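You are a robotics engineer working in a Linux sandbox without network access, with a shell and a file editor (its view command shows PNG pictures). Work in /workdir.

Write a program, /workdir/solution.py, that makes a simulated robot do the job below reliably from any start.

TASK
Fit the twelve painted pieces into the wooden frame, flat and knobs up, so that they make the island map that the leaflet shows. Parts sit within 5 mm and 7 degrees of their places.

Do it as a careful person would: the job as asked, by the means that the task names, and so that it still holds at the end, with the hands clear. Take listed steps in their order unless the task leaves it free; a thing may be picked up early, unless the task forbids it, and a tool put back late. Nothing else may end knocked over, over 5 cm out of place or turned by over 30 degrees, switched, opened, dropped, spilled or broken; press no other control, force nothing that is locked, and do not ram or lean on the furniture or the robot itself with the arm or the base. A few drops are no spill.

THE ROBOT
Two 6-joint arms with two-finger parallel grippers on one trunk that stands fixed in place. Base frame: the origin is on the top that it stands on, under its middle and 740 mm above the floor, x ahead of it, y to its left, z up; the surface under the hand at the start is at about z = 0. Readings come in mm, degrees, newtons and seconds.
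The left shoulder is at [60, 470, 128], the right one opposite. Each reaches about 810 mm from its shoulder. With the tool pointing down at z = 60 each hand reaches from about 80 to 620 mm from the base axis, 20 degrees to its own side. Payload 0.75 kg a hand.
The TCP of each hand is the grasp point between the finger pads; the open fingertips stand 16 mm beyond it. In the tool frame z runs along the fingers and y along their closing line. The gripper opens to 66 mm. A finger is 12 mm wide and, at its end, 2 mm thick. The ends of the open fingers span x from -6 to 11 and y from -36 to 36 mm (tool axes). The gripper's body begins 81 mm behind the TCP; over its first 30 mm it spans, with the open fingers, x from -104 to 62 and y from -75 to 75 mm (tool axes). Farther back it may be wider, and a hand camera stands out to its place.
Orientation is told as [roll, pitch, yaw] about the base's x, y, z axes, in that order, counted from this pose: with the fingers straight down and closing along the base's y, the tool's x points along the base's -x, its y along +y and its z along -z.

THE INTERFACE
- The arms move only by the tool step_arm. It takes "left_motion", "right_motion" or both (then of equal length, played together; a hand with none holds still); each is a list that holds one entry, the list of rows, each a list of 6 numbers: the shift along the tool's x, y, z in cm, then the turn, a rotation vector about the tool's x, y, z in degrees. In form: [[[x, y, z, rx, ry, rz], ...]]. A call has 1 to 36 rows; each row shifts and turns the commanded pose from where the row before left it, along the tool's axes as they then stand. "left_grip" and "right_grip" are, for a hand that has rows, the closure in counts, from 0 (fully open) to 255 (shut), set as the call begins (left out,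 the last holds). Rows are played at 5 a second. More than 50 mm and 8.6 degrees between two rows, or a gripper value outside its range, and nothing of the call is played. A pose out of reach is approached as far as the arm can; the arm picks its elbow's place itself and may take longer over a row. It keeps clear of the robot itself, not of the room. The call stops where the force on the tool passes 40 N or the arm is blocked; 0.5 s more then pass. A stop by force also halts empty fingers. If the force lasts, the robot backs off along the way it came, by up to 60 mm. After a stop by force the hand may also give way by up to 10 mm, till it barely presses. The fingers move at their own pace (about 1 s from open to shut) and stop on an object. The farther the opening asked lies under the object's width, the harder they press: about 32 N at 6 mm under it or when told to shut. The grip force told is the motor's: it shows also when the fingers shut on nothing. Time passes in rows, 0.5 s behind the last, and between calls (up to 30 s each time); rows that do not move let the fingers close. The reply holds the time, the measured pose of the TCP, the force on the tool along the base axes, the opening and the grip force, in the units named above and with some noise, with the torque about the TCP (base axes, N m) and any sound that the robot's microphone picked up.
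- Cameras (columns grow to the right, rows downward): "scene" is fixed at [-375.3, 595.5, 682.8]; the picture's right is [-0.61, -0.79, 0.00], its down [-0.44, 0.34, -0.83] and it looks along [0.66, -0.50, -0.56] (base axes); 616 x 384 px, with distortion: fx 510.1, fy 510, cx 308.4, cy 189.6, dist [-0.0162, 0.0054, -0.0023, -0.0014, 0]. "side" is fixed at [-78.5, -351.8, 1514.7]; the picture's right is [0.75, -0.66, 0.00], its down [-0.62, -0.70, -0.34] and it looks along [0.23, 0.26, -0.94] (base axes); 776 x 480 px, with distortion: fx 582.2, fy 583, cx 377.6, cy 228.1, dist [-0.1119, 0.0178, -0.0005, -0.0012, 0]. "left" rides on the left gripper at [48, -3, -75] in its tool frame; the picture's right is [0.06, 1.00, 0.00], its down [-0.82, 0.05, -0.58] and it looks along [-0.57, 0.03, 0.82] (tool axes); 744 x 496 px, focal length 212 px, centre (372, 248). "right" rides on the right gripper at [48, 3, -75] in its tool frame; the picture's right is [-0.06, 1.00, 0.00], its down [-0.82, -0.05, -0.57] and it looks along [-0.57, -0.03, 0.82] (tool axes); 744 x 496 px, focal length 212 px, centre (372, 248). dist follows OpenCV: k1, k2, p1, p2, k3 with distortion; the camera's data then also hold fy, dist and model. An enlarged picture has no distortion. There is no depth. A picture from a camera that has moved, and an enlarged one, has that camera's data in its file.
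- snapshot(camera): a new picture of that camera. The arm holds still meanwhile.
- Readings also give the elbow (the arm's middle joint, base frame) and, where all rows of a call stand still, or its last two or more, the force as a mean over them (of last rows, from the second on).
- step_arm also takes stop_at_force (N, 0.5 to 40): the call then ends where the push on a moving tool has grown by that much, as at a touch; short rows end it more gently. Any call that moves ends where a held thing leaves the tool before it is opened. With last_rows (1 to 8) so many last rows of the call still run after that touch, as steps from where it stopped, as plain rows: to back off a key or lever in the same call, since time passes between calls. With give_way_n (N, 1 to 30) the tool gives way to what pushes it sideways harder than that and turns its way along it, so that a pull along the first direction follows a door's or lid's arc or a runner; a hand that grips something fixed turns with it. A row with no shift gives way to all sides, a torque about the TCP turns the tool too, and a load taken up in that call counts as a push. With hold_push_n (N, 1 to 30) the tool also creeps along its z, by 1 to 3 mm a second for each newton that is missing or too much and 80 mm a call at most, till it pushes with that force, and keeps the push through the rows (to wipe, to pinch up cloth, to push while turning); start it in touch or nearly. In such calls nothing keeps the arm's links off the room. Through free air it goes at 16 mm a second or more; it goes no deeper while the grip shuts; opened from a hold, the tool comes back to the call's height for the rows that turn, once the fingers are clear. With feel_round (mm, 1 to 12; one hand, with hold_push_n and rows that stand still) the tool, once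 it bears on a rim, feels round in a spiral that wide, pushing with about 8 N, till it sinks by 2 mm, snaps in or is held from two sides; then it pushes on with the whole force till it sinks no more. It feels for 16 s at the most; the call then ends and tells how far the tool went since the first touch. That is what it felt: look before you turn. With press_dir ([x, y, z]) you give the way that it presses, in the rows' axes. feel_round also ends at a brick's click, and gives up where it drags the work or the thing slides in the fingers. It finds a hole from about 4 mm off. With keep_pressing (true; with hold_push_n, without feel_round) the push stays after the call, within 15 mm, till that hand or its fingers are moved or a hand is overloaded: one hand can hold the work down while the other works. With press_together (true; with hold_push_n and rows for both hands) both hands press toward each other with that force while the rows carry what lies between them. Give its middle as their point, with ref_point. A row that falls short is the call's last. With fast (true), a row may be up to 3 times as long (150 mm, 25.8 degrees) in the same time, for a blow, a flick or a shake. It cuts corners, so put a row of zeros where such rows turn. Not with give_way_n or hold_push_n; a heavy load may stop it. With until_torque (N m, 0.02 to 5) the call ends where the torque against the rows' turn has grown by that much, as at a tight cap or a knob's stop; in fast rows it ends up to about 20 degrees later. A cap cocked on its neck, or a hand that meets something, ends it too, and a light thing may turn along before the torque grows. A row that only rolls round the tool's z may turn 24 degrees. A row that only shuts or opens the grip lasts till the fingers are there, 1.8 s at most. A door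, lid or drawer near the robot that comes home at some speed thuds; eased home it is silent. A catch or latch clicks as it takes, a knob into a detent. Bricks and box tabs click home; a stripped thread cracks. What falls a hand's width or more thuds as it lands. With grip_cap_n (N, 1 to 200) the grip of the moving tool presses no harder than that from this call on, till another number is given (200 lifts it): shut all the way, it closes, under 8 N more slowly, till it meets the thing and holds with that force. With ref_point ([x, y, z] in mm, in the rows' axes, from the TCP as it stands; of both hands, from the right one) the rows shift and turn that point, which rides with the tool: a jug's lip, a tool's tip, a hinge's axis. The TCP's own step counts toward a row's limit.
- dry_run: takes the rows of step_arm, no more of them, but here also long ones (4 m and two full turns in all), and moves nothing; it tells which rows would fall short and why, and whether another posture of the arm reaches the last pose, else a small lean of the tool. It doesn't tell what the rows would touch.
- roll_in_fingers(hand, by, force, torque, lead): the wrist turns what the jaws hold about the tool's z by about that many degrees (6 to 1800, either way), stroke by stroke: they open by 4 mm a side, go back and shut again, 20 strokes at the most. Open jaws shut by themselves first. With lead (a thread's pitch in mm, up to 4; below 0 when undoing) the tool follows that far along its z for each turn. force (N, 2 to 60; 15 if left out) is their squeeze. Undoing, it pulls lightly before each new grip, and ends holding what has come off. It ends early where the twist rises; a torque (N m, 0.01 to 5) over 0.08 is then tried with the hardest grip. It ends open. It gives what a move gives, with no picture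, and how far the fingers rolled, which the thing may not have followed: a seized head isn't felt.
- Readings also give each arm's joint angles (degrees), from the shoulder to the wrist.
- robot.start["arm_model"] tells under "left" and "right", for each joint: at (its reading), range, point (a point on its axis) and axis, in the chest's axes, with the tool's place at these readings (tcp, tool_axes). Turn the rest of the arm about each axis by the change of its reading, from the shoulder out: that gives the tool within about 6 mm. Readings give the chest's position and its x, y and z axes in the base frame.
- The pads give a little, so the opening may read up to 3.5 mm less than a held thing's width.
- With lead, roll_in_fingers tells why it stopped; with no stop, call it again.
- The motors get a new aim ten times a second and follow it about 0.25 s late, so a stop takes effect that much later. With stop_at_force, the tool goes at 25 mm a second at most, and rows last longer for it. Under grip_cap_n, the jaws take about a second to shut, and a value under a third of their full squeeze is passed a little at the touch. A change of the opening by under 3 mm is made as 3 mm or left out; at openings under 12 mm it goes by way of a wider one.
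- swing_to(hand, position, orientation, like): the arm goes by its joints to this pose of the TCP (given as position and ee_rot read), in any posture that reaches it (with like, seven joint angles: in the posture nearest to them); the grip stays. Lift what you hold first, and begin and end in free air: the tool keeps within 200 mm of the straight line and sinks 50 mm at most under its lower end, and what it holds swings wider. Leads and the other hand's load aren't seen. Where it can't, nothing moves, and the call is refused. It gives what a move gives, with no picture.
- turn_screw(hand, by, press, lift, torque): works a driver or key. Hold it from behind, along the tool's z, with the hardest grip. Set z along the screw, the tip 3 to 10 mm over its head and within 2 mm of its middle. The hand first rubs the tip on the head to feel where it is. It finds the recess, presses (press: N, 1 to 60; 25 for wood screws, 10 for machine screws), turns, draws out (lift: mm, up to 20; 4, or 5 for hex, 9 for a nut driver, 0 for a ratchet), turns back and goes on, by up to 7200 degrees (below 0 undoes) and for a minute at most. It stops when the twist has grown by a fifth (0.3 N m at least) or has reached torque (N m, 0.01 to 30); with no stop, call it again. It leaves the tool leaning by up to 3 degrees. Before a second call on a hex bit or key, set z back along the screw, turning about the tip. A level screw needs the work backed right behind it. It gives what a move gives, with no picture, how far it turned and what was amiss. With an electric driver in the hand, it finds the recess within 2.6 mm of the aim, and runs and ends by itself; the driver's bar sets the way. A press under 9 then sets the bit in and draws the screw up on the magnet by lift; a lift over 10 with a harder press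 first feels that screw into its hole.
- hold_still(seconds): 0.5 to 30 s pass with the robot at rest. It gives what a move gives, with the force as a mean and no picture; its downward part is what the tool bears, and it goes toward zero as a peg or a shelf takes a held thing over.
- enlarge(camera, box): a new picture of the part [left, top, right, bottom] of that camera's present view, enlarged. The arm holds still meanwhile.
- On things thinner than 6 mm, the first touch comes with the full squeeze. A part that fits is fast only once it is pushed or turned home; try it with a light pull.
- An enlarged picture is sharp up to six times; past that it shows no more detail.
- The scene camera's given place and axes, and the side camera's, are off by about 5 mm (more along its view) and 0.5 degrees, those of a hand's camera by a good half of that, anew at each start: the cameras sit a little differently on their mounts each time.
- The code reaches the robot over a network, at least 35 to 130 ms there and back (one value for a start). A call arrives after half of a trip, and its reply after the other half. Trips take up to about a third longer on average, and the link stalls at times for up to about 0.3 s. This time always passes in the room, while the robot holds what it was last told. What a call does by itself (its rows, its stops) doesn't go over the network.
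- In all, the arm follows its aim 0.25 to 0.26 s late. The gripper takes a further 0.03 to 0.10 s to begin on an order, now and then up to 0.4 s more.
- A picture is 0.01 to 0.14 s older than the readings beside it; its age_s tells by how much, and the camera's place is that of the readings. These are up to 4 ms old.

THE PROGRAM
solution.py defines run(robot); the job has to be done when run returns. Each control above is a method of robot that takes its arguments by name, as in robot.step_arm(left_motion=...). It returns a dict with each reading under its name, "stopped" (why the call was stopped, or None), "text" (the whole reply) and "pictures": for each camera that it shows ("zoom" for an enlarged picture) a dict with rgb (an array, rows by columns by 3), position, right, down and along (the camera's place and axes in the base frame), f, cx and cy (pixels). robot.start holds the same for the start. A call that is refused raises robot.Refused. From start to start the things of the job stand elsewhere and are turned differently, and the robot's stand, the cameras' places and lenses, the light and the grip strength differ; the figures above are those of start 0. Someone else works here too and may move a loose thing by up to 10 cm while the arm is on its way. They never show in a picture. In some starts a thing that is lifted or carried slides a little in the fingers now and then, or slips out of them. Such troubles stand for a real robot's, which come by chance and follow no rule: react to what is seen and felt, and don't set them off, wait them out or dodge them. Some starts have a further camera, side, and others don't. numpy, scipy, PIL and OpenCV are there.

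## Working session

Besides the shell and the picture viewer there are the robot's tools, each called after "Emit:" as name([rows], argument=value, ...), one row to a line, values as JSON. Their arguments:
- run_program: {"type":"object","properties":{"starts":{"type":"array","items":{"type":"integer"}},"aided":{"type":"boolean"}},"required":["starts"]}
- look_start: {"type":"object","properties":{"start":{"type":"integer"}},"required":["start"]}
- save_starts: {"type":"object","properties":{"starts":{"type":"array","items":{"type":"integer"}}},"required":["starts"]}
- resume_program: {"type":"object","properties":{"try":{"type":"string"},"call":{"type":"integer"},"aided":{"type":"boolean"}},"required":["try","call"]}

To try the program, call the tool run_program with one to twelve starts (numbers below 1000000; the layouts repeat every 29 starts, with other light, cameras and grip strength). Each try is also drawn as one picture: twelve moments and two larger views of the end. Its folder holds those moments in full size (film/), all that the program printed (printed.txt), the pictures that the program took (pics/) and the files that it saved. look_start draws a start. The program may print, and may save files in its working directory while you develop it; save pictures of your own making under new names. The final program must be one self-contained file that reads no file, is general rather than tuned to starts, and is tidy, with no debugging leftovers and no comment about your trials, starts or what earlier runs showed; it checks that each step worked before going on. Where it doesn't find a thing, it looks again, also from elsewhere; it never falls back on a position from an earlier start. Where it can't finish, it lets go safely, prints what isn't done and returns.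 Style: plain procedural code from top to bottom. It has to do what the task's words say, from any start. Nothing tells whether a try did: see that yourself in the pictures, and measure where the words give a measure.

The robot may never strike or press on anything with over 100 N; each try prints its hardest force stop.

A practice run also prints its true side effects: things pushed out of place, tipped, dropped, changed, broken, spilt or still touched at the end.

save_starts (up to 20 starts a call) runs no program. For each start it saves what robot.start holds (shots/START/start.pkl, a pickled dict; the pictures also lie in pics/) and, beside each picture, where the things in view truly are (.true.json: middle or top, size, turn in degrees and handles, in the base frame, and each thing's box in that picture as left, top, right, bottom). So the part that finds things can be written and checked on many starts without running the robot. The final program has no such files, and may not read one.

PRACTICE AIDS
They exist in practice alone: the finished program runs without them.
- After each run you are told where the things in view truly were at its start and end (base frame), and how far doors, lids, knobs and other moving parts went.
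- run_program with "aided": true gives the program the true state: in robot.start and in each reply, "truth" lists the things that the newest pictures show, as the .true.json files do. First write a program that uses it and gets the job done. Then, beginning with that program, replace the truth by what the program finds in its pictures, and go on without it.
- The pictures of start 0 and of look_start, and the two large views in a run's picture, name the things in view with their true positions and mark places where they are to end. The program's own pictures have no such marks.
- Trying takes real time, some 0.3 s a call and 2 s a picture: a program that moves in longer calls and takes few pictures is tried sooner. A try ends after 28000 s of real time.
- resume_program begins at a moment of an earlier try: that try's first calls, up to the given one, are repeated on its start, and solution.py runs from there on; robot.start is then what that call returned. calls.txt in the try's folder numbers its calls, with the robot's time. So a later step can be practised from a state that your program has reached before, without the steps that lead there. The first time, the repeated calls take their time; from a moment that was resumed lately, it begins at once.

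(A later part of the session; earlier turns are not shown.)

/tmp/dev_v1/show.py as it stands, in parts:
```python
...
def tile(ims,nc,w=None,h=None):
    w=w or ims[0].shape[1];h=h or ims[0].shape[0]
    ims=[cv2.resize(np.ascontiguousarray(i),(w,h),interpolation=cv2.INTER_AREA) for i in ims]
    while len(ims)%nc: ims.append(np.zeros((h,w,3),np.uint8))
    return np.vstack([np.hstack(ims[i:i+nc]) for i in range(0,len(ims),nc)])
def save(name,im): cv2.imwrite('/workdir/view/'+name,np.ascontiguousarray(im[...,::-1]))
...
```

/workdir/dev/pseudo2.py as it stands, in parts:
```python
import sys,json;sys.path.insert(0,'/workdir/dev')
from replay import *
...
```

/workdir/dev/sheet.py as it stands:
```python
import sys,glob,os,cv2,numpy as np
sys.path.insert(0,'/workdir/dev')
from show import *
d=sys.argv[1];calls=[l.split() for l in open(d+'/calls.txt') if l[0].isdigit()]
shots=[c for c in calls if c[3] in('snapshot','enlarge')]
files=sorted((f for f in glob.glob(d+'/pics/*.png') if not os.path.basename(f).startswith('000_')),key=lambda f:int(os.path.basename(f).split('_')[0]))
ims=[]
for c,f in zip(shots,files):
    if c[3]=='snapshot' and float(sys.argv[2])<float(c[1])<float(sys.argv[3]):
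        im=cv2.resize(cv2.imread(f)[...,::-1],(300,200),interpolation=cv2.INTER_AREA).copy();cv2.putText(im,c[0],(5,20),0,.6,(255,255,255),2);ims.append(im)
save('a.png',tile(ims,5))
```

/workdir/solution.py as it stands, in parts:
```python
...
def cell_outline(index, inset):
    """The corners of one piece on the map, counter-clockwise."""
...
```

View /workdir/runs/039_start2025/film.png

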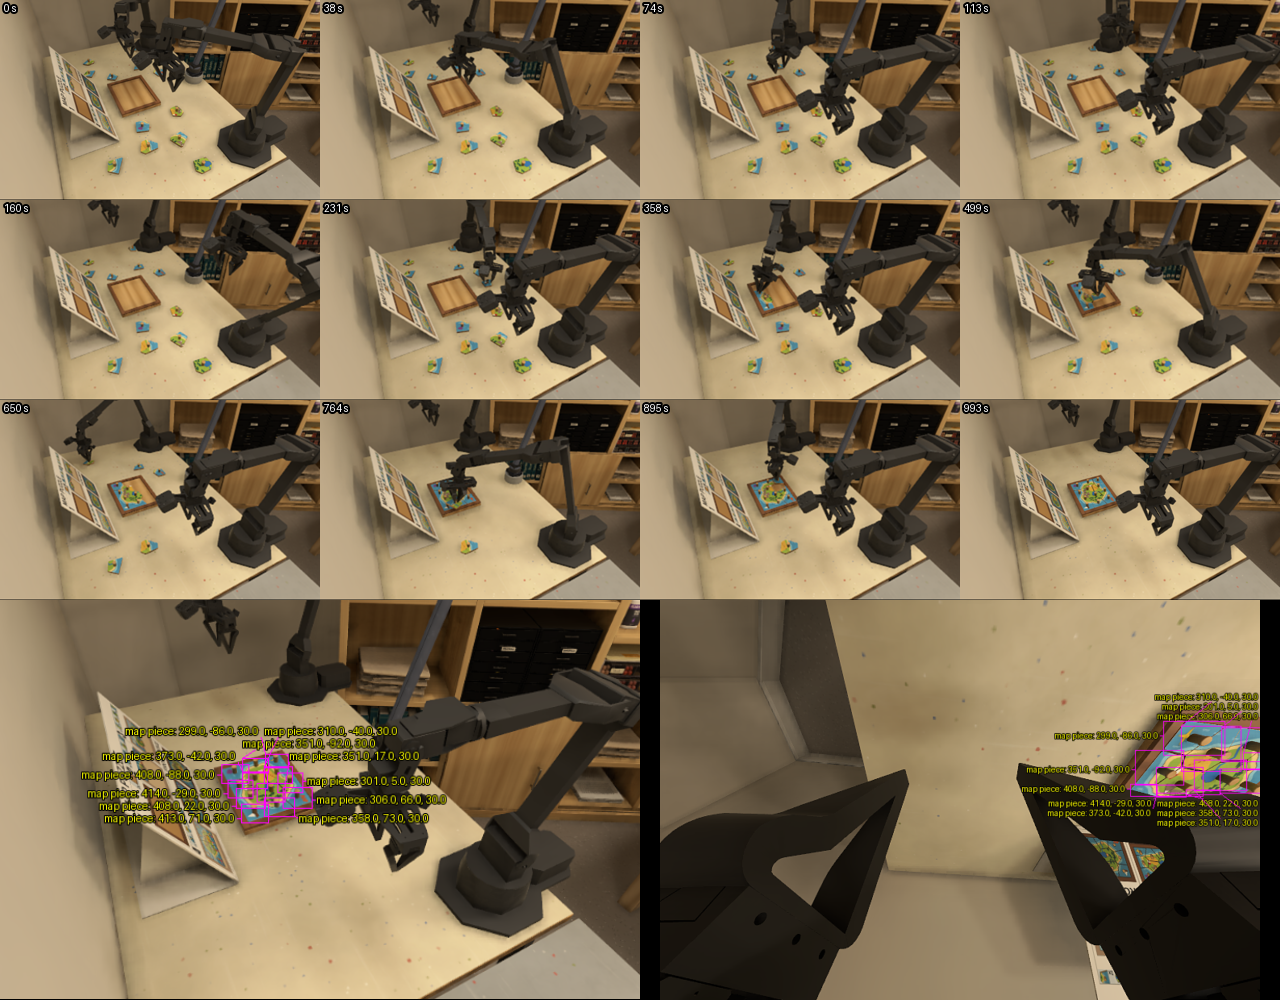

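```bash
cd /workdir && cat > /tmp/meas.py <<'EOF'
import sys,numpy as np
sys.path.insert(0,'/workdir')
import solution as S
E={
2025:((357,-10),"413,71 408,22 414,-29 408,-88 358,73 351,17 373,-42 351,-92 306,66 301,5 310,-40 299,-86"),
2026:((307,-60),"363,21 358,-27 364,-78 358,-137 308,23 301,-32 323,-91 302,-141 256,17 251,-44 260,-91 250,-137"),
2027:((207,-60),"263,21 258,-27 264,-79 258,-138 208,23 201,-32 223,-93 201,-141 155,17 151,-44 161,-88 149,-137"),
2028:((307,-60),"363,22 358,-27 364,-78 358,-138 307,23 301,-32 323,-91 302,-140 255,17 251,-43 261,-88 249,-135"),
2029:((257,-10),"313,71 308,22 314,-29 308,-89 257,73 251,17 273,-44 252,-92 205,67 201,5 210,-41 199,-87"),
2030:((307,-60),"363,21 358,-27 364,-78 358,-137 307,23 301,-32 323,-92 302,-142 256,15 251,-44 261,-89 249,-137"),
2031:((357,-60),"413,22 408,-27 414,-78 409,-137 358,23 352,-32 374,-92 352,-141 307,17 301,-43 311,-89 300,-136"),
2032:((307,-10),"363,71 358,22 364,-30 358,-88 308,72 301,16 323,-44 302,-92 256,66 251,5 260,-41 249,-87"),
2033:((357,-60),"413,21 408,-27 414,-79 408,-138 358,23 351,-32 372,-92 352,-140 306,17 303,-44 311,-90 299,-136"),
2034:((357,-10),"413,71 408,21 414,-30 408,-88 358,73 351,16 373,-43 351,-92 305,66 301,5 310,-40 299,-87"),
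2035:((257,-10),"313,71 308,22 314,-30 308,-88 258,72 251,17 272,-43 252,-91 205,66 201,5 211,-41 199,-87"),
2036:((357,-10),"413,70 408,21 414,-30 408,-89 357,72 351,16 373,-44 351,-92 305,66 301,4 310,-41 299,-86"),
}
mid=np.array([(lambda c:(c.min(0)+c.max(0))/2)(S.cell_outline(i,S.WOOD_INSET)) for i in range(12)])
print(mid.round(1).tolist())
for k,(f,s) in E.items():
    p=np.array([list(map(float,t.split(','))) for t in s.split()])-f
    m=np.c_[-p[:,1],p[:,0]]
    d=np.linalg.norm(m-mid,axis=1)
    print(k,d.round(1),'max',d.max().round(1))
EOF
python3 /tmp/meas.py; rm -rf __pycache__; for s in 2025 2030 2032 2033; do echo == $s; cat runs/039_start$s/printed.txt; grep -ci "left the tool\|thud" runs/039_start$s/calls.txt; done; head -5 runs/039_start2025/calls.txt; grep -il "left the tool\|thud" runs/03[679]_*/calls.txt; cat dev/truth.py | head -30
```

```text
[[-80.2, 54.7], [-31.1, 49.8], [20.6, 55.5], [78.0, 50.3], [-81.9, -0.7], [-26.7, -7.6], [33.7, 14.1], [81.3, -7.0], [-75.7, -51.3], [-14.5, -55.5], [30.8, -46.1], [75.7, -57.4]]
2025 [1.5 1.5 2.2 0.7 2.1 1.7 2.5 1.2 0.4 0.7 1.2 0.7] max 2.5
2026 [1.5 2.2 3.  1.2 2.1 2.1 3.3 2.  1.3 1.5 0.9 1.3] max 3.3
2027 [1.5 2.2 2.2 0.7 2.1 2.1 2.  1.  1.4 1.5 2.8 1.4] max 2.8
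2028 [2.2 2.2 3.  0.7 1.3 2.1 3.3 2.4 1.4 2.5 2.8 1. ] max 3.3
2029 [1.5 1.5 2.2 1.2 1.3 1.7 1.9 2.1 1.4 0.7 0.9 1.4] max 2.2
2030 [1.5 2.2 3.  1.2 1.3 2.1 2.5 2.1 0.8 1.5 1.8 1.4] max 3.0
2031 [2.2 2.2 3.  2.  2.1 3.  3.3 2.  1.8 2.5 1.8 0.5] max 3.3
2032 [1.5 1.5 1.6 0.7 1.8 1.8 1.9 2.1 0.4 0.7 0.9 1.4] max 2.1
2033 [1.5 2.2 2.2 0.7 2.1 2.1 1.9 2.4 1.3 2.1 0.8 0.7] max 2.4
2034 [1.5 1.2 1.6 0.7 2.1 1.8 2.  1.2 0.7 0.7 1.2 1.4] max 2.1
2035 [1.5 1.5 1.6 0.7 1.8 1.7 1.1 2.  0.7 0.7 0.2 1.4] max 2.0
2036 [1.3 1.2 1.6 1.2 0.8 1.8 1.9 1.2 0.7 0.7 0.9 0.7] max 1.9
== 2025
Trouble: piece 1 of row 1 is not held by its knob
Trouble: piece 4 of row 3 does not lie flat at its place
All twelve pieces lie in place.
0
== 2030
Trouble: piece 3 of row 1 does not lie flat at its place
Trouble: piece 3 of row 3 is not held by its knob
All twelve pieces lie in place.
0
== 2032
Trouble: piece 1 of row 1 is not held by its knob
All twelve pieces lie in place.
0
== 2033
Trouble: piece 4 of row 1 is not held by its knob
All twelve pieces lie in place.
0
1 1.4 s swing_to
2 2.3 s swing_to
3 2.4 s dry_run
4 4.4 s step_arm
5 4.6 s dry_run
import pickle,json,numpy as np,glob
def start(s): return pickle.load(open(f'/workdir/shots/{s}/start.pkl','rb'))
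SIZES=[(54,52),(64,61),(66,50),(59,60),(51,63),(68,59),(70,58),(52,62),(64,58),(66,50),(66,69),(63,46)]
def things(s):
    out={};pcs={}
    for f in sorted(glob.glob(f'/workdir/shots/{s}/pics/*.true.json')):
        T=json.load(open(f))['things'];last=-1
        for t in T:
            if t['name']=='map piece':
                c=[i for i in range(last+1,12) if tuple(round(v) for v in t['size'][:2])==SIZES[i]]
                if c:
                    last=c[0]
                    n=sum(x['name']=='map piece' for x in T)
                    if last not in pcs or n==12: pcs[last]=t
            else: out[t['name']]=t
    return out,pcs
def fproj(pic,P):
    d=P-pic['position'];z=d@pic['along'];x=d@pic['right']/z;y=d@pic['down']/z
    if 'dist' in pic:
        k1,k2,p1,p2,k3=pic['dist'];r=x*x+y*y;g=1+k1*r+k2*r*r
        x,y=x*g+2*p1*x*y+p2*(r+2*x*x),y*g+p1*(r+2*y*y)+2*p2*x*y
    return np.stack([pic['cx']+pic['f']*x-.5,pic['cy']+pic.get('fy',pic['f'])*y-.5],-1)
```

```bash
cd /workdir && sed -n 1020,1533p solution.py
```

```text
    patches = cv2.morphologyEx(painted.astype(np.uint8), cv2.MORPH_CLOSE, np.ones((5, 5)))
    found = []
    for left, top, width, height, area in cv2.connectedComponentsWithStats(patches)[2][1:]:
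        middle = raised(points[top + height // 2, left + width // 2], THICKNESS)
        if area < 50 or leaflet_distance(job, np.linspace(eye, middle, 30)).min() <= 0:
            continue
        window = np.s_[max(top - 17, 0):top + height + 17, max(left - 17, 0):left + width + 17]
        if min(layers[window].shape[:2]) < 34:
            continue
        for piece in missing(job):
            score, place = best_match(layers[window], points[window], piece.patterns)
            top_middle = raised(place[:2, 3], THICKNESS)
            z = ground_at(job, top_middle)
            x, y, _ = top_middle + (eye - top_middle) * z / (eye[2] - THICKNESS)
            if score > 0.45:
                found.append((score, np.array([x, y, z])))
    return [point for _, point in sorted(found, key=lambda each: -each[0])]


def spot_pieces(job, arm):
    """Note where the missing pieces lie that the camera sees from here; returns its picture."""
    rest(job, arm)
    whole, tried = take_picture(job, arm), []
    for point in candidates(job, whole):
        known = [piece.pose[:3, 3] for piece in loose(job)]
        known += [apply(job.frame, piece.seat[:3, 3]) for piece in seated(job)]
        if missing(job) and all(norm(point[:2] - at[:2]) > 20 for at in known + tried):
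            tried.append(point)
            identify(job, close_up(job, arm, whole, point), point)
    return whole


def loose(job):
    return [piece for piece in job.pieces if piece.pose is not None]


def seated(job):
    return [piece for piece in job.pieces if piece.seat is not None]


def missing(job):
    return [piece for piece in job.pieces if piece.pose is None and piece.seat is None]


def astray_on_frame(job):
    return [piece for piece in loose(job) if ground_at(job, piece.pose[:3, 3])]


def search_near(job, piece):
    """Look from several sides where a piece was lost: it may have been moved, or have fallen
    and lean on something."""
    x, y = piece.last_near
    around = raised(grid(*[(-45, 0, 45)] * 2).reshape(-1, 2) + (x, y), FLOOR + 2 * THICKNESS)
    for yaw, arm in product((0, 100, -100), job.arms):
        if piece.pose is not None or y * arm.sign < -60:
            continue
        if take_view(job, arm, (x, y, 0), 270, -yaw * arm.sign):
            whole = spot_pieces(job, arm)
            if piece.pose is None:
                top = apply(fit_fallen(whole, piece, around).pose, (0, 0, THICKNESS))
                seen = fit_fallen(close_up(job, arm, whole, top), piece, [top])
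                piece.pose = seen.pose if agrees(seen, 0.76) else None


def survey(job):
    """Look for the missing pieces all over the table, and then again from other sides."""
    first = ((150, 60), (40, 260), (175, 320), (315, 340), (455, 360), (590, 390))
    again = ((480, 560), (240, 560), (480, 420), (230, 380), (480, 280), (150, 220), (260, 70))
    signs = (1, -1) if job.arms[0].joints[0] < -30 else (-1, 1)
    views = [(x, y * sign, 320, 0) for sign in signs for x, y in first]
    views += [(x, y * sign, 300, 90) for sign in (-1, 1) for x, y in again]
    for x, y, distance, yaw in views:
        if not missing(job):
            return
        arm = job.arms[0] if y > 0 else job.arms[1]
        if take_view(job, arm, (x, y, 0), distance, -yaw * arm.sign):
            spot_pieces(job, arm)


# ---------------------------------------------------------------- planning

def grasp_pose(yaw, pitch):
    """The tool's pose in the axes of a piece that it holds by the knob."""
    return shift(z=18.5 + 0.1 * abs(pitch)) @ downward(yaw, pitch) @ shift(z=-10)


GRASPS = [(grasp_pose(yaw, pitch), (pitch / 12) ** 2)
          for pitch in (0, 12, -12, 24, -24, 36) for yaw in range(0, 360, 10)]


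def lifted(place):
    """Where a piece is carried above this place, and away from an arm's base or the pole."""
    above = levelled(place, max(CARRY_HEIGHT, place[2, 3] + 35))
    for foot, radius in FEET:
        out = place[:2, 3] - foot
        above[:2, 3] += out * max((radius + 50) / norm(out) - 1, 0)
    return above


def home_of(piece):
    return shift(*piece.knob, FLOOR)


def awkwardness(job, arm, place, grasp):
    """The cost of working at a piece's place with this grasp; infinite without room for it."""
    room = np.inf
    for tool in (place @ grasp, lifted(place) @ grasp):
        room = min(room, clearance(job, arm, tool) - MARGIN)
        if room < 3:
            return np.inf
    return 20 / room + (joints_for(arm, tool)[5] / 150) ** 2


def ranked_grasps(job, piece, fitting):
    """(cost, arm, grasp) for all ways to fit a piece or to pick it up, the best first. For
    fitting, the camera should be on the side of the frame's middle and the elbow well bent."""
    place, found = job.frame @ home_of(piece) if fitting else piece.pose, []
    for arm, (grasp, cost) in product(job.arms, GRASPS):
        cost += awkwardness(job, arm, place, grasp)
        cost += sum(3 for used in piece.failed_grasps if used[:3, 0] @ grasp[:3, 0] > 0.8)
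        if fitting:
            cost += norm(piece.knob + 60 * grasp[:2, 0]) / 60
            cost += (max(75 - joints_for(arm, place @ grasp)[2], 0) / 12) ** 2
        found.append((cost, arm, grasp))
    return by_cost(found)


def tray_gaps(job, piece, places):
    """The room that a piece would have at these poses in the frame, to the rim and all in it."""
    outlines = laid_out(piece.outline, places)
    gaps = [-outside_by(rectangle(FRAME_HALF - RIM_WIDTH), outlines).max(-1)]
    gaps += [separation(outlines, laid_out(other.outline, other.seat)) for other in seated(job)]
    gaps += [separation(outlines, laid_out(other.outline, inv(job.frame) @ other.pose))
             for other in astray_on_frame(job) if other is not piece]
    return np.min(gaps, axis=0)


def free_spots(job, piece):
    """Poses on the table and on the frame's bare floor where a piece can be put down."""
    points = grid(np.arange(50, 460, 20), np.arange(-400, 401, 20)).reshape(-1, 2)
    spots = np.array([shift(*point, ground_at(job, (*point, 0))) for point in points])
    spots = spots[(norm(points, axis=1) > 100) & (leaflet_distance(job, spots[:, :3, 3]) > 60)]
    spots = np.concatenate([spots @ turned("Z", yaw) for yaw in range(0, 360, 30)])
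    outlines = laid_out(piece.outline, spots)
    beside_frame = separation(outlines, laid_out(rectangle(FRAME_HALF), job.frame)) > 10
    free = beside_frame | (tray_gaps(job, piece, inv(job.frame) @ spots) > 6)
    for other in loose(job):
        if other is not piece:
            free &= separation(outlines, laid_out(other.outline, other.pose)) > 15
    return spots[free]


def relays(job, piece, picks, fits):
    """Some ways to get a piece to its place with a stop on the way."""
    spots, found = free_spots(job, piece), []
    for (pick_cost, arm, grasp), (fit_cost, taker, regrasp) in product(picks, fits):
        stretch = np.array([norm((spots @ each @ shift(z=-HAND))[:, :3, 3] - hand.shoulder, axis=1)
                            for hand, each in ((arm, grasp), (taker, regrasp))])
        for spot in spots[np.argsort(np.abs(stretch - 400).max(axis=0))[:24:4]]:
            cost = awkwardness(job, arm, spot, grasp) + awkwardness(job, taker, spot, regrasp)
            found.append((pick_cost + fit_cost + cost + RELAY_COST / 2, arm, grasp, spot))
    return found


def moves_for(job, piece):
    """(cost, arm, grasp, spot) for a piece's next move, the best first: straight into the frame,
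    with no spot, or to a spot from where the other hand or another grasp gets it there."""
    fits = ranked_grasps(job, piece, fitting=True)
    direct = by_cost((cost + awkwardness(job, arm, piece.pose, grasp), arm, grasp, None)
                     for cost, arm, grasp in fits)
    easy = [move for move in direct if move[0] < fits[0][0] + RELAY_COST]
    yield from easy
    picks, fits = ranked_grasps(job, piece, fitting=False)[:45], fits[:45]
    for first in range(3):
        some = relays(job, piece, picks[first::3], fits[::len(fits) // 16 + 1])
        yield from by_cost(direct[len(easy):] + some)


def plan(job, piece):
    """(arm, grasp, spot) for the best move whose pick-up the robot says it can make."""
    refused = set()
    for _, arm, grasp, spot in moves_for(job, piece):
        if (arm.side, id(grasp)) not in refused:
            turn_to(job, arm)
            if route(job, arm, lifted(piece.pose) @ grasp, [piece.pose @ grasp]):
                return arm, grasp, spot
            refused.add((arm.side, id(grasp)))
    raise Trouble(f"neither hand gets {piece.name} to its place")


def entry_of(job, piece):
    """The pose near its place at which a piece drops into the frame most easily, and the room
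    that it has there."""
    steps = np.arange(-5, 5.1, 0.2)
    shifts = np.array([shift(x, y) for x, y in product(steps, steps)])
    places = np.concatenate([shifts @ home_of(piece) @ turned("Z", yaw)
                             for yaw in np.arange(-2, 2.1, 0.5)])
    gaps = tray_gaps(job, piece, places)
    astray = norm(places[:, :2, 3] - piece.knob, axis=1) + 100 * np.abs(places[:, 1, 0])
    best = np.argmax(np.minimum(gaps, 2.5) - 0.05 * astray)
    return places[best], gaps[best]


# ---------------------------------------------------------------- measuring at the frame

def holds_knob(arm):
    return 7 < arm.gap < 17


def see_hold(arm, pictures):
    """Measure how the piece sits in the fingers and blank it out of the pictures; returns
    whether it was seen there."""
    piece, tool = arm.piece, tool_pose(arm)
    for swing in (0, 12, -12, 25, -25):
        guess = tool @ shift(z=10) @ turned("Y", swing) @ shift(z=-10) @ arm.hold
        seen = fit_piece(pictures, piece, [guess], np.array([3, 3, 3, 4, 4, 6]), 4)
        if agrees(seen, 0.6):
            arm.hold = inv(tool) @ seen.pose
            corners = np.r_[raised(piece.outline, -1), raised(piece.outline, THICKNESS + 1)]
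            for picture in pictures:
                shadow = project(picture, apply(seen.pose, corners)).astype(np.float32)
                blank_out(picture, cv2.convexHull(shadow)[:, 0])
            return True
    return False


def check_hold(job, arm):
    """Pictures past the held piece, after making sure of how it is held."""
    pictures = look(job, arm, tool_pose(arm) @ arm.hold)
    if not (holds_knob(arm) and see_hold(arm, pictures)):
        raise Trouble(f"{arm.piece.name} is not held by its knob")
    return pictures


def see_tray(job, pictures):
    """The frame's pose; the seats of the pieces in it are brought up to date. The frame is
    first fitted as one body with these pieces, which counts where little of the rim shows."""
    marks = [rim_marks(), *(moved_marks(piece.seat, all_marks(piece)) for piece in seated(job))]
    whole = fit(pictures, np.concatenate(marks), job.frame, np.array([2, 2, 0.7, 0.2, 0.2, 0.7]),
                (6, 3.5, 2, 1.2))
    rim = fit(pictures, marks[0], whole.pose, np.array([0.5, 0.5, 0.3, 0.1, 0.1, 0.3]), (2, 1.2))
    if not agrees(rim, 0.4, 60):
        raise Trouble("the frame is not where it was")
    for piece in seated(job):
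        seen = fit(pictures, all_marks(piece), rim.pose @ piece.seat,
                   np.array([1.5, 1.5, 0, 0, 0, 1.5]), (3.5, 2, 1.2, 0.7))
        if agrees(seen, 0.6):
            piece.seat = levelled(inv(rim.pose) @ seen.pose, FLOOR)
    job.frame = levelled(rim.pose, 0)
    return rim.pose


def see_work(job, arm):
    """Measure the held piece and the frame; returns the frame's pose as seen from here."""
    return see_tray(job, check_hold(job, arm))


def highest_corner(piece, place):
    """How far the underside of a piece with this pose in the frame rises above the floor."""
    return apply(place, raised(piece.outline, 0))[:, 2].max() - FLOOR


def lies_home(piece, seat):
    """Whether a piece with this pose in the frame lies flat at its place."""
    return (tilt(seat) < 4.5 and highest_corner(piece, seat) < 4.5
            and norm(seat[:2, 3] - piece.knob) < 4.5 and abs(heading(seat)) < 5)


def inspect(job, arm, piece):
    """Check that a piece lies flat at its place; one that does not counts as loose again."""
    guess, piece.seat = piece.seat, None
    piece.last_near = (job.frame @ guess)[:2, 3]
    pictures = look(job, arm, job.frame @ guess)
    tray = see_tray(job, pictures)
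    seen = fit_piece(pictures[1:], piece, [tray @ guess], np.array([4, 4, 5, 8, 8, 6]), 4)
    if not agrees(seen, 0.6):
        return
    if lies_home(piece, inv(tray) @ seen.pose):
        flat = fit(pictures[1:], all_marks(piece), tray @ levelled(inv(tray) @ seen.pose, FLOOR),
                   np.array([2, 2, 0.5, 0.3, 0.3, 2]), (1.5, 1.0, 0.7))
        piece.seat = levelled(inv(tray) @ flat.pose, FLOOR)
    else:
        piece.pose = seen.pose


def review(job):
    """Inspect every piece in the frame."""
    for arm in job.arms:
        half = [piece for piece in seated(job) if piece.knob[0] * arm.sign < 0]
        middle = apply(job.frame, (-50 * arm.sign, 0, RIM_TOP))
        if half and not take_view(job, arm, middle, 200, 0):
            raise Trouble(f"the {arm.side} hand has no view of the frame")
        for piece in half:
            inspect(job, arm, piece)


# ---------------------------------------------------------------- handling pieces

def find_again(job, arm, piece, grasp):
    """Look at a piece from just above; returns whether it still lies about where it was."""
    expected = piece.pose
    travel(job, arm, lifted(expected) @ grasp, WIDE)
    picture = look(job, arm, expected)[1]
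    piece.pose, piece.last_near = fit_loose(picture, piece, expected), expected[:2, 3]
    if piece.pose is None:
        identify(job, picture, expected[:3, 3])
    if piece.pose is None or norm(untwist(inv(expected) @ piece.pose)) > 12:
        return False
    if piece.paint_marks is None:
        piece.paint_marks = learn_paint_marks(picture, piece, piece.pose)
    return True


def pick(job, arm, piece, grasp):
    place, piece.pose = piece.pose, None
    goal = place @ grasp
    move_straight(job, arm, shift(z=12) @ goal, AJAR)
    settle(job, arm, goal, 1.0, above=10)
    if not lined_up(arm, goal, 2.5, 10) or sink(job, arm, goal[2, 3]) > 4:
        raise Trouble(f"the {arm.side} hand does not get to {piece.name}")
    rest(job, arm, SHUT)
    arm.piece, arm.hold = piece, inv(tool_pose(arm)) @ place
    move_straight(job, arm, lifted(place) @ grasp)
    check_hold(job, arm)


def let_go(job, arm):
    """Open the fingers and draw them up; returns where the piece was left."""
    tool = tool_pose(arm)
    place, arm.piece = tool @ arm.hold, None
    rest(job, arm, AJAR)
    move_straight(job, arm, shift(*(lifted(place) - place)[:3, 3]) @ tool)
    rest(job, arm, WIDE)
    return place


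def put_down(job, arm, spot):
    piece = arm.piece
    travel(job, arm, lifted(spot) @ inv(arm.hold))
    see_hold(arm, look(job, arm, tool_pose(arm) @ arm.hold))
    goal = spot @ inv(arm.hold)
    move_straight(job, arm, shift(z=HOVER + 3) @ goal)
    settle(job, arm, goal, 1.5, above=HOVER)
    sink(job, arm, goal[2, 3] - 0.5)
    piece.pose = levelled(let_go(job, arm), spot[2, 3])


def dip_into_gap(job, arm):
    """Line the held piece up with its gap and lower it half way in; returns the frame's pose,
    or None if the piece caught on an edge."""
    piece = arm.piece
    for attempt in range(6):
        tray = see_work(job, arm)
        entry, room = entry_of(job, piece)
        slack = np.clip(0.35 * room, 0.25, 0.8)
        goal = tray @ shift(z=ENTRY) @ entry @ inv(arm.hold)
        if attempt and lined_up(arm, goal, 1.4 * slack, HOVER - ENTRY):
            break
        settle(job, arm, goal, slack, above=HOVER - ENTRY)
    sink(job, arm, goal[2, 3] - ENTRY + DIP)
    tray = see_work(job, arm)
    reached = inv(tray) @ tool_pose(arm) @ arm.hold
    return tray if highest_corner(piece, reached) < THICKNESS - 1.5 else None


def slide_home(job, arm, tray):
    """Slide the dipped piece to its place and lower it; returns whether it came to the floor."""
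    goal = tray @ shift(*arm.piece.packing) @ home_of(arm.piece) @ inv(arm.hold)
    extra_lead = arm.extra_lead
    settle(job, arm, goal, 0.35, above=DIP - 1, tries=6)
    arm.extra_lead = extra_lead
    return sink(job, arm, goal[2, 3] - 0.5) < 3


def fit_in(job, arm):
    """Carry the held piece to the frame and leave it at its place."""
    piece = arm.piece
    travel(job, arm, lifted(job.frame @ home_of(piece)) @ inv(arm.hold))
    see_work(job, arm)
    for _ in range(4):
        over_gap = job.frame @ shift(z=HOVER + 3) @ entry_of(job, piece)[0]
        move_straight(job, arm, over_gap @ inv(arm.hold))
        tray = dip_into_gap(job, arm)
        if tray is not None and slide_home(job, arm, tray):
            break
    else:
        raise Trouble(f"{piece.name} does not go into its gap")
    piece.seat = levelled(inv(tray) @ let_go(job, arm), FLOOR)
    inspect(job, arm, piece)
    if piece.seat is None:
        raise Trouble(f"{piece.name} does not lie flat at its place")


def free_hand(job, arm):
    """Lift the hand clear of whatever it was at, and put down what it still holds."""
    tool, piece = tool_pose(arm), arm.piece
    if tool[2, 3] < CARRY_HEIGHT + 15:
        move_straight(job, arm, shift(z=CARRY_HEIGHT + 25 - tool[2, 3]) @ tool)
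    if arm.halted:
        take_command(job, arm)
    if piece is None:
        return
    if arm.gap < 3:
        piece.last_near, arm.piece = tool[:2, 3], None
        return
    spots = free_spots(job, piece)
    for spot in spots[np.argsort(norm(spots[:, :2, 3] - piece.last_near, axis=1))]:
        grasp = inv(arm.hold)
        if (awkwardness(job, arm, spot, grasp) < 2
                and route(job, arm, lifted(spot) @ grasp, [spot @ grasp])):
            put_down(job, arm, spot)
            return
    raise Trouble(f"no spot to put {piece.name} down")


# ---------------------------------------------------------------- the job

def begin(robot):
    return SimpleNamespace(
        robot=robot, arms=[make_arm(robot.start, "left", 1), make_arm(robot.start, "right", -1)],
        pieces=[make_piece(index) for index in ORDER],
        frame=None, leaflet=None, wall=np.inf, errors=np.zeros(30),
        ready=False,    # the arms' errors, the frame's place and the leaflet's are known
        upset=True,     # the hands and the frame have to be seen to before the next move
        vain_surveys=0, done=False)


def take_stock(job):
    """Free the hands and learn how things stand, at the beginning and after any trouble."""
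    for arm in job.arms:
        free_hand(job, arm)
    if job.ready:
        find_frame(job, job.arms[0])
        return
    for arm in job.arms:
        park(job, arm)
    for arm in job.arms:
        if len(arm.sightings) < 4:
            measure_tint(job, arm)
            calibrate(job, arm)
    find_leaflet(job, job.arms[1])
    job.ready = True


def make_room(job, piece):
    """If a piece's gap is too narrow, count the neighbour most in its way as loose again."""
    if seated(job) and entry_of(job, piece)[1] < 0:
        wanted = laid_out(piece.outline, shift(*piece.packing) @ home_of(piece))
        gaps = [separation(wanted, laid_out(other.outline, other.seat)) for other in seated(job)]
        other = seated(job)[np.argmin(gaps)]
        other.pose, other.seat = job.frame @ other.seat, None


def move_piece(job, piece):
    """One move of a piece: into the frame, or to a spot on its way there."""
    arm, grasp, spot = plan(job, piece)
    piece.failed_grasps.append(grasp)
    if find_again(job, arm, piece, grasp):
        pick(job, arm, piece, grasp)
        if spot is None:
            fit_in(job, arm)
        else:
            put_down(job, arm, spot)
        piece.failed_grasps.pop()


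def next_step(job):
    """Move the first loose piece on; when none is left, make sure that all lie in place."""
    if job.upset:
        take_stock(job)
    for piece in missing(job):
        if piece.last_near is not None:
            search_near(job, piece)
    if missing(job) and (job.vain_surveys < 2 or not loose(job)):
        survey(job)
        job.vain_surveys += bool(missing(job))
    if job.upset and not (missing(job) or astray_on_frame(job)):
        review(job)
    if job.upset and loose(job):
        make_room(job, loose(job)[0])
    job.upset = False
    if loose(job):
        move_piece(job, loose(job)[0])
    elif not missing(job):
        review(job)
        job.done = len(seated(job)) == len(job.pieces)


def attempt(job, step, *arguments):
    """Run a step; returns whether it went without trouble. A picture or a posture that gives
    no usable numbers counts as trouble too."""
    try:
        step(job, *arguments)
    except (Trouble, job.robot.Refused, ValueError, cv2.error) as trouble:
        print(f"Trouble: {trouble}")
        job.upset = True
        return False
    return True


def run(robot):
    job, troubles = begin(robot), 0
    for _ in range(MOST_STEPS):
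        troubles += not attempt(job, next_step)
        if job.done or troubles == MOST_TROUBLES or job.vain_surveys == MOST_VAIN_SURVEYS:
            break
    for arm in job.arms:
        attempt(job, free_hand, arm)
        attempt(job, park, arm)
    undone = [piece.name for piece in job.pieces if piece.seat is None]
    if job.done:
        print("All twelve pieces lie in place.")
    else:
        print("Not fitted: " + ", ".join(undone) if undone else "The last check was not made.")
```

```bash
cd /workdir && python3 dev/sheet.py runs/039_start2025 195 262 && cp view/a.png view/s2025a.png; python3 dev/sheet.py runs/039_start2025 855 925 && cp view/a.png view/s2025b.png; grep -v "snapshot\|enlarge\|dry_run" runs/039_start2025/calls.txt | awk 'NF>4' | head
```

```text
(no output)
```

View /workdir/view/s2025a.png

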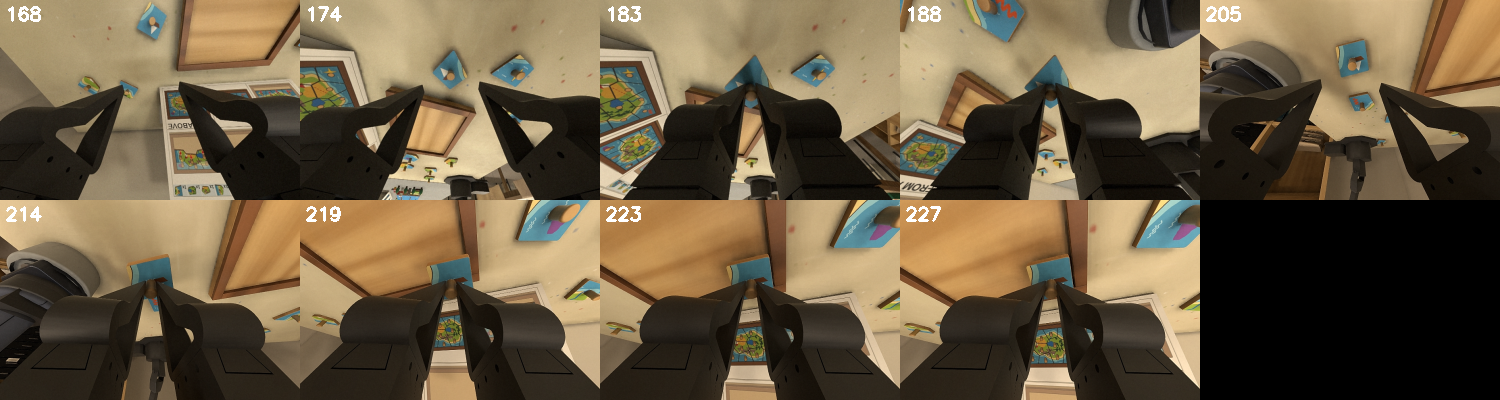

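View /workdir/view/s2025b.png

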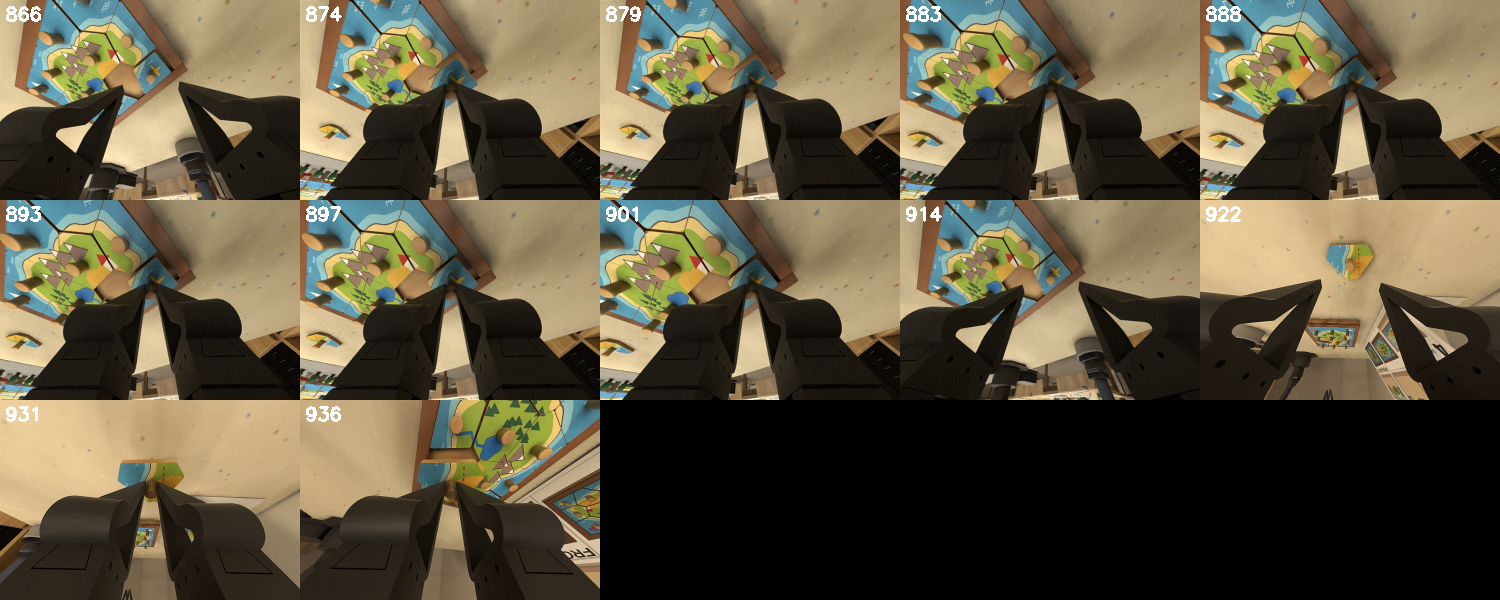

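```bash
cd /workdir && cat > dev/empties.py <<'EOF'
import sys,glob,os,cv2,numpy as np
d=sys.argv[1];calls=[l.split() for l in open(d+'/calls.txt') if l[0].isdigit()]
shots=[c for c in calls if c[3] in('snapshot','enlarge')]
files=sorted((f for f in glob.glob(d+'/pics/*.png') if not os.path.basename(f).startswith('000_')),key=lambda f:int(os.path.basename(f).split('_')[0]))
out=[]
for c,f in zip(shots,files):
    if c[3]=='snapshot':
        im=cv2.imread(f).max(2)
        row=im[330:400].mean(0)
        out.append((int(c[0]),float(c[1]),os.path.basename(f).split('_')[1][0],int((row[300:450]>80).sum())))
print(' '.join(f'{a}@{b:.0f}{s}:{w}' for a,b,s,w in out))
EOF
python3 dev/sheet.py runs/039_start2025 168 197 && cp view/a.png view/s1.png; python3 dev/sheet.py runs/039_start2025 800 856 && cp view/a.png view/s2.png; for s in 2030 2032 2033; do echo == $s; python3 dev/empties.py runs/039_start$s; done
```

```text
== 2030
7@9l:150 11@13l:128 16@18l:150 21@24l:150 26@29l:150 32@41l:150 37@46l:150 42@50l:150 44@50r:150 50@59r:139 55@65r:150 60@71r:150 65@77r:150 71@90r:104 76@94r:147 81@99r:150 86@102r:150 90@108r:150 103@123r:150 108@128r:150 113@134r:150 119@139r:150 123@142r:150 129@150l:150 133@154l:150 139@159l:150 145@163l:150 153@174r:97 163@182r:46 168@189r:77 172@191r:77 177@194r:76 184@198r:77 193@206r:150 199@210r:150 207@216r:78 212@219r:76 216@221r:76 221@224r:76 228@228r:76 237@237r:150 243@242r:150 255@251r:72 260@256r:55 264@258r:48 270@262r:40 276@265r:60 289@276r:130 296@284l:128 303@292r:150 309@297r:116 322@306r:58 327@308r:59 331@310r:51 335@312r:58 340@315r:57 351@324r:130 359@337l:150 370@346l:75 375@351l:71 390@368r:150 400@375r:72 405@379r:51 409@382r:55 413@384r:57 418@386r:55 434@400r:117 440@404r:150 451@413r:70 456@418r:76 460@420r:75 464@422r:77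 469@425r:77 483@437r:150 491@447l:150 499@452l:79 504@460l:79 508@462l:80 513@465l:79 517@468l:79 531@478l:150 537@486l:150 546@493l:74 551@499l:69 570@519r:150 580@527r:76 585@531r:72 589@534r:72 606@546r:72 612@550r:72 616@553r:74 631@565r:149 637@571r:150 648@579r:66 653@584r:75 657@587r:76 661@589r:76 666@592r:76 676@600r:150 682@605r:150 693@613r:70 698@621r:51 702@624r:65 713@632r:60 719@636r:70 732@647r:115 740@657l:150 750@664l:73 755@668l:72 759@671l:74 763@673l:74 767@676l:77 777@683l:150 785@694r:150 794@700r:78 799@704r:68 803@706r:73 807@709r:74 812@712r:74 823@722r:139 831@734l:150 838@739l:31 843@744l:127 848@749l:150 853@753l:150 856@755l:150 859@756l:150 862@757l:150 865@759l:150 868@760l:150 875@769r:150 878@770r:150 881@772r:150 884@773r:150 887@774r:150 895@786l:150 905@793l:73 910@798l:73 928@818r:150 939@826r:71 944@829r:63 948@832r:69 959@840r:69 964@843r:71 974@852r:150 981@863l:150 984@864l:150 987@865l:150 990@866l:150 993@867l:150 996@869l:150 1003@877r:150 1006@878r:150 1009@880r:150 1012@881r:150 1015@882r:150 1018@883r:150
== 2032
7@9l:150 11@13l:124 16@18l:150 21@25l:150 26@30l:150 32@42l:116 37@46l:150 42@51l:150 44@51r:150 50@60r:138 55@66r:150 60@72r:150 65@78r:150 70@81r:149 76@93r:129 81@98r:150 86@102r:150 90@108r:150 97@118r:150 103@124r:150 108@129r:150 112@134r:150 117@138r:150 123@146l:150 127@151l:150 134@157l:150 139@161l:150 143@164l:150 151@176r:144 161@184r:65 166@188r:73 183@209l:150 192@215l:32 197@220l:128 202@225l:150 208@230l:150 219@238l:73 224@242l:79 228@244l:65 232@246l:66 237@249l:70 253@262l:150 259@269l:150 269@277l:68 274@283l:76 278@286l:53 286@291l:46 292@295l:68 303@304l:150 311@313r:150 321@321r:73 326@325r:76 330@328r:74 336@331r:74 342@335r:74 358@349r:150 366@362l:150 375@369l:70 380@374l:71 397@394r:150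 407@402r:72 412@406r:65 416@408r:66 420@410r:69 425@413r:66 440@425r:96 446@434r:150 456@441r:61 461@447r:74 479@468l:150 491@477l:74 496@481l:75 500@484l:74 504@486l:73 511@491l:75 523@500l:150 529@506l:150 540@515l:80 545@521l:61 549@523l:71 553@526l:72 557@528l:74 570@538l:131 576@547l:150 589@557l:73 594@565l:77 598@568l:74 603@571l:76 609@575l:74 619@583l:150 627@592r:150 639@601r:69 644@606r:71 648@609r:72 653@612r:74 658@615r:71 670@625r:150 676@633r:150 684@639r:72 689@643r:74 693@646r:76 708@657r:74 712@660r:77 727@673r:150 735@682l:150 747@691l:79 753@702l:77 757@704l:79 764@709l:79 769@712l:79 783@725l:150 791@736r:150 801@744r:66 806@752r:62 810@754r:68 815@758r:70 821@762r:69 833@773r:104 841@784l:150 849@791l:73 854@796l:69 858@799l:71 869@808l:71 874@811l:73 890@824l:150 895@829l:150 898@830l:150 901@831l:150 904@833l:150 907@834l:150 910@835l:150 917@844r:150 920@846r:150 923@847r:150 926@848r:150 929@849r:150 932@851r:150
== 2033
7@9l:150 11@13l:123 16@19l:150 21@25l:150 26@30l:150 32@43l:150 37@48l:150 42@52l:150 44@53r:150 50@62r:142 55@68r:150 60@75r:150 65@80r:150 71@93r:130 76@98r:150 81@103r:150 86@107r:150 90@114r:150 98@124r:150 104@130r:150 110@137r:150 116@143r:150 121@148r:150 127@156l:150 131@160l:150 136@164l:150 144@174r:144 158@185r:67 163@194r:78 167@196r:76 172@199r:78 178@202r:79 194@215r:150 202@226l:145 213@234l:70 218@238l:76 222@241l:76 228@244l:76 232@246l:71 248@259l:150 256@268r:150 266@276r:75 271@280r:78 275@283r:74 280@286r:75 286@289r:74 302@302r:150 310@316l:150 325@328l:32 330@332l:125 335@337l:150 340@341l:150 343@342l:150 350@352r:150 358@364l:150 367@371l:78 372@376l:0 391@401r:118 404@411r:72 410@421r:66 414@424r:51 421@428r:47 426@432r:45 442@444r:127 449@455r:136 463@466r:76 468@472r:78 472@474r:78 476@477r:78 481@480r:78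 489@486r:150 497@498l:150 506@505l:75 511@509l:76 528@528r:55 536@535r:5 541@539r:76 545@541r:78 549@544r:78 554@547r:79 567@557r:150 573@562r:150 583@569r:75 588@574r:65 592@577r:64 598@581r:56 603@584r:64 617@596r:101 623@602r:150 637@613r:64 642@618r:57 646@621r:64 654@626r:67 661@631r:70 677@644r:145 683@651r:150 696@661r:68 701@669r:74 705@672r:73 717@681r:71 723@685r:73 739@698r:150 747@708l:150 754@713l:69 759@719l:68 763@722l:72 770@727l:72 774@730l:72 786@740l:150 794@749r:150 806@758r:71 811@766r:71 815@769r:75 822@774r:74 826@776r:75 841@788r:150 849@803l:150 861@812l:74 866@820l:71 883@840r:150 894@848r:75 899@854r:69 903@858r:71 931@880r:72 938@885r:72 945@891r:71 963@905r:72 970@910r:72 979@916r:73 992@927r:150 999@938l:150 1002@939l:150 1005@941l:150 1008@942l:150 1011@943l:150 1014@945l:150 1021@954r:150 1024@955r:150 1027@956r:150 1030@958r:150 1033@959r:150 1036@960r:150
```

View /workdir/view/s1.png

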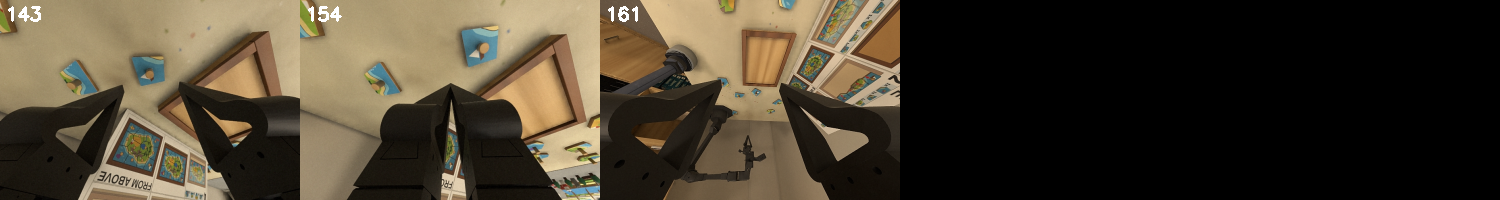

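View /workdir/view/s2.png

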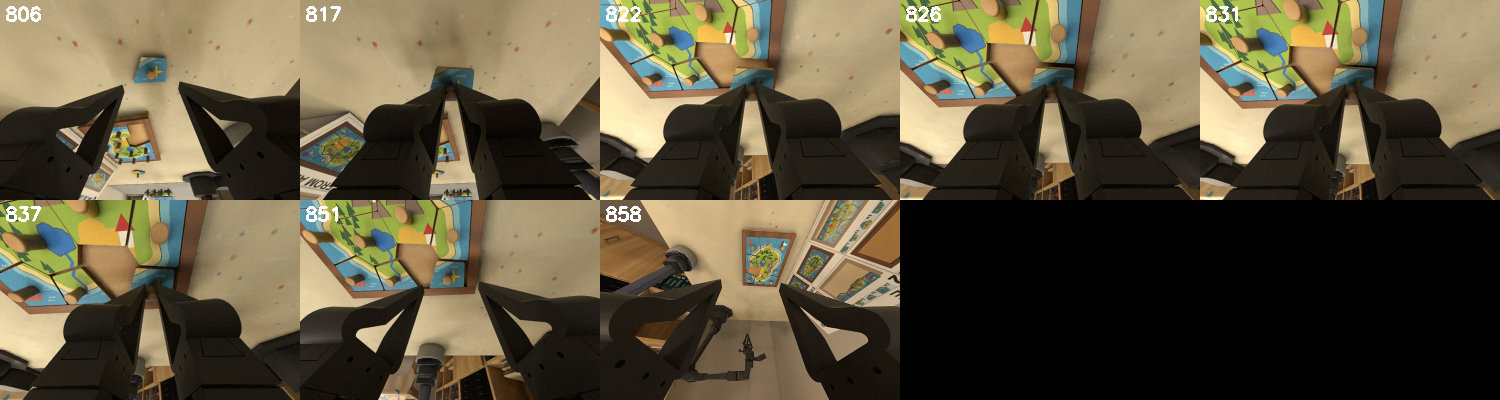

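```bash
cd /workdir && python3 dev/empties.py runs/03[67]_start2014 | tr ' ' '\n' | awk -F: '$2<36' | tr '\n' ' '; echo; cat > /tmp/multi.py <<'EOF'
import sys,glob,os,cv2,numpy as np
sys.path.insert(0,'/workdir/dev')
from show import *
ims=[]
for arg in sys.argv[1:]:
    s,ns=arg.split(':');d=glob.glob(f'/workdir/runs/03[679]_start{s}')[0]
    calls=[l.split() for l in open(d+'/calls.txt') if l[0].isdigit()]
    shots=[int(c[0]) for c in calls if c[3] in('snapshot','enlarge')]
    files=sorted((f for f in glob.glob(d+'/pics/*.png') if not os.path.basename(f).startswith('000_')),key=lambda f:int(os.path.basename(f).split('_')[0]))
    m=dict(zip(shots,files))
    for n in map(int,ns.split(',')):
        im=cv2.resize(cv2.imread(m[n])[...,::-1],(372,248),interpolation=cv2.INTER_AREA).copy();cv2.putText(im,f'{s} {n}',(5,20),0,.6,(255,255,255),2);ims.append(im)
save('a.png',tile(ims,4))
EOF
python3 /tmp/multi.py 2030:831,838,289,290 2032:183,192 2033:310,325
```

```text
174@207l:26 184@215l:0 238@258l:31 435@443r:33 
```

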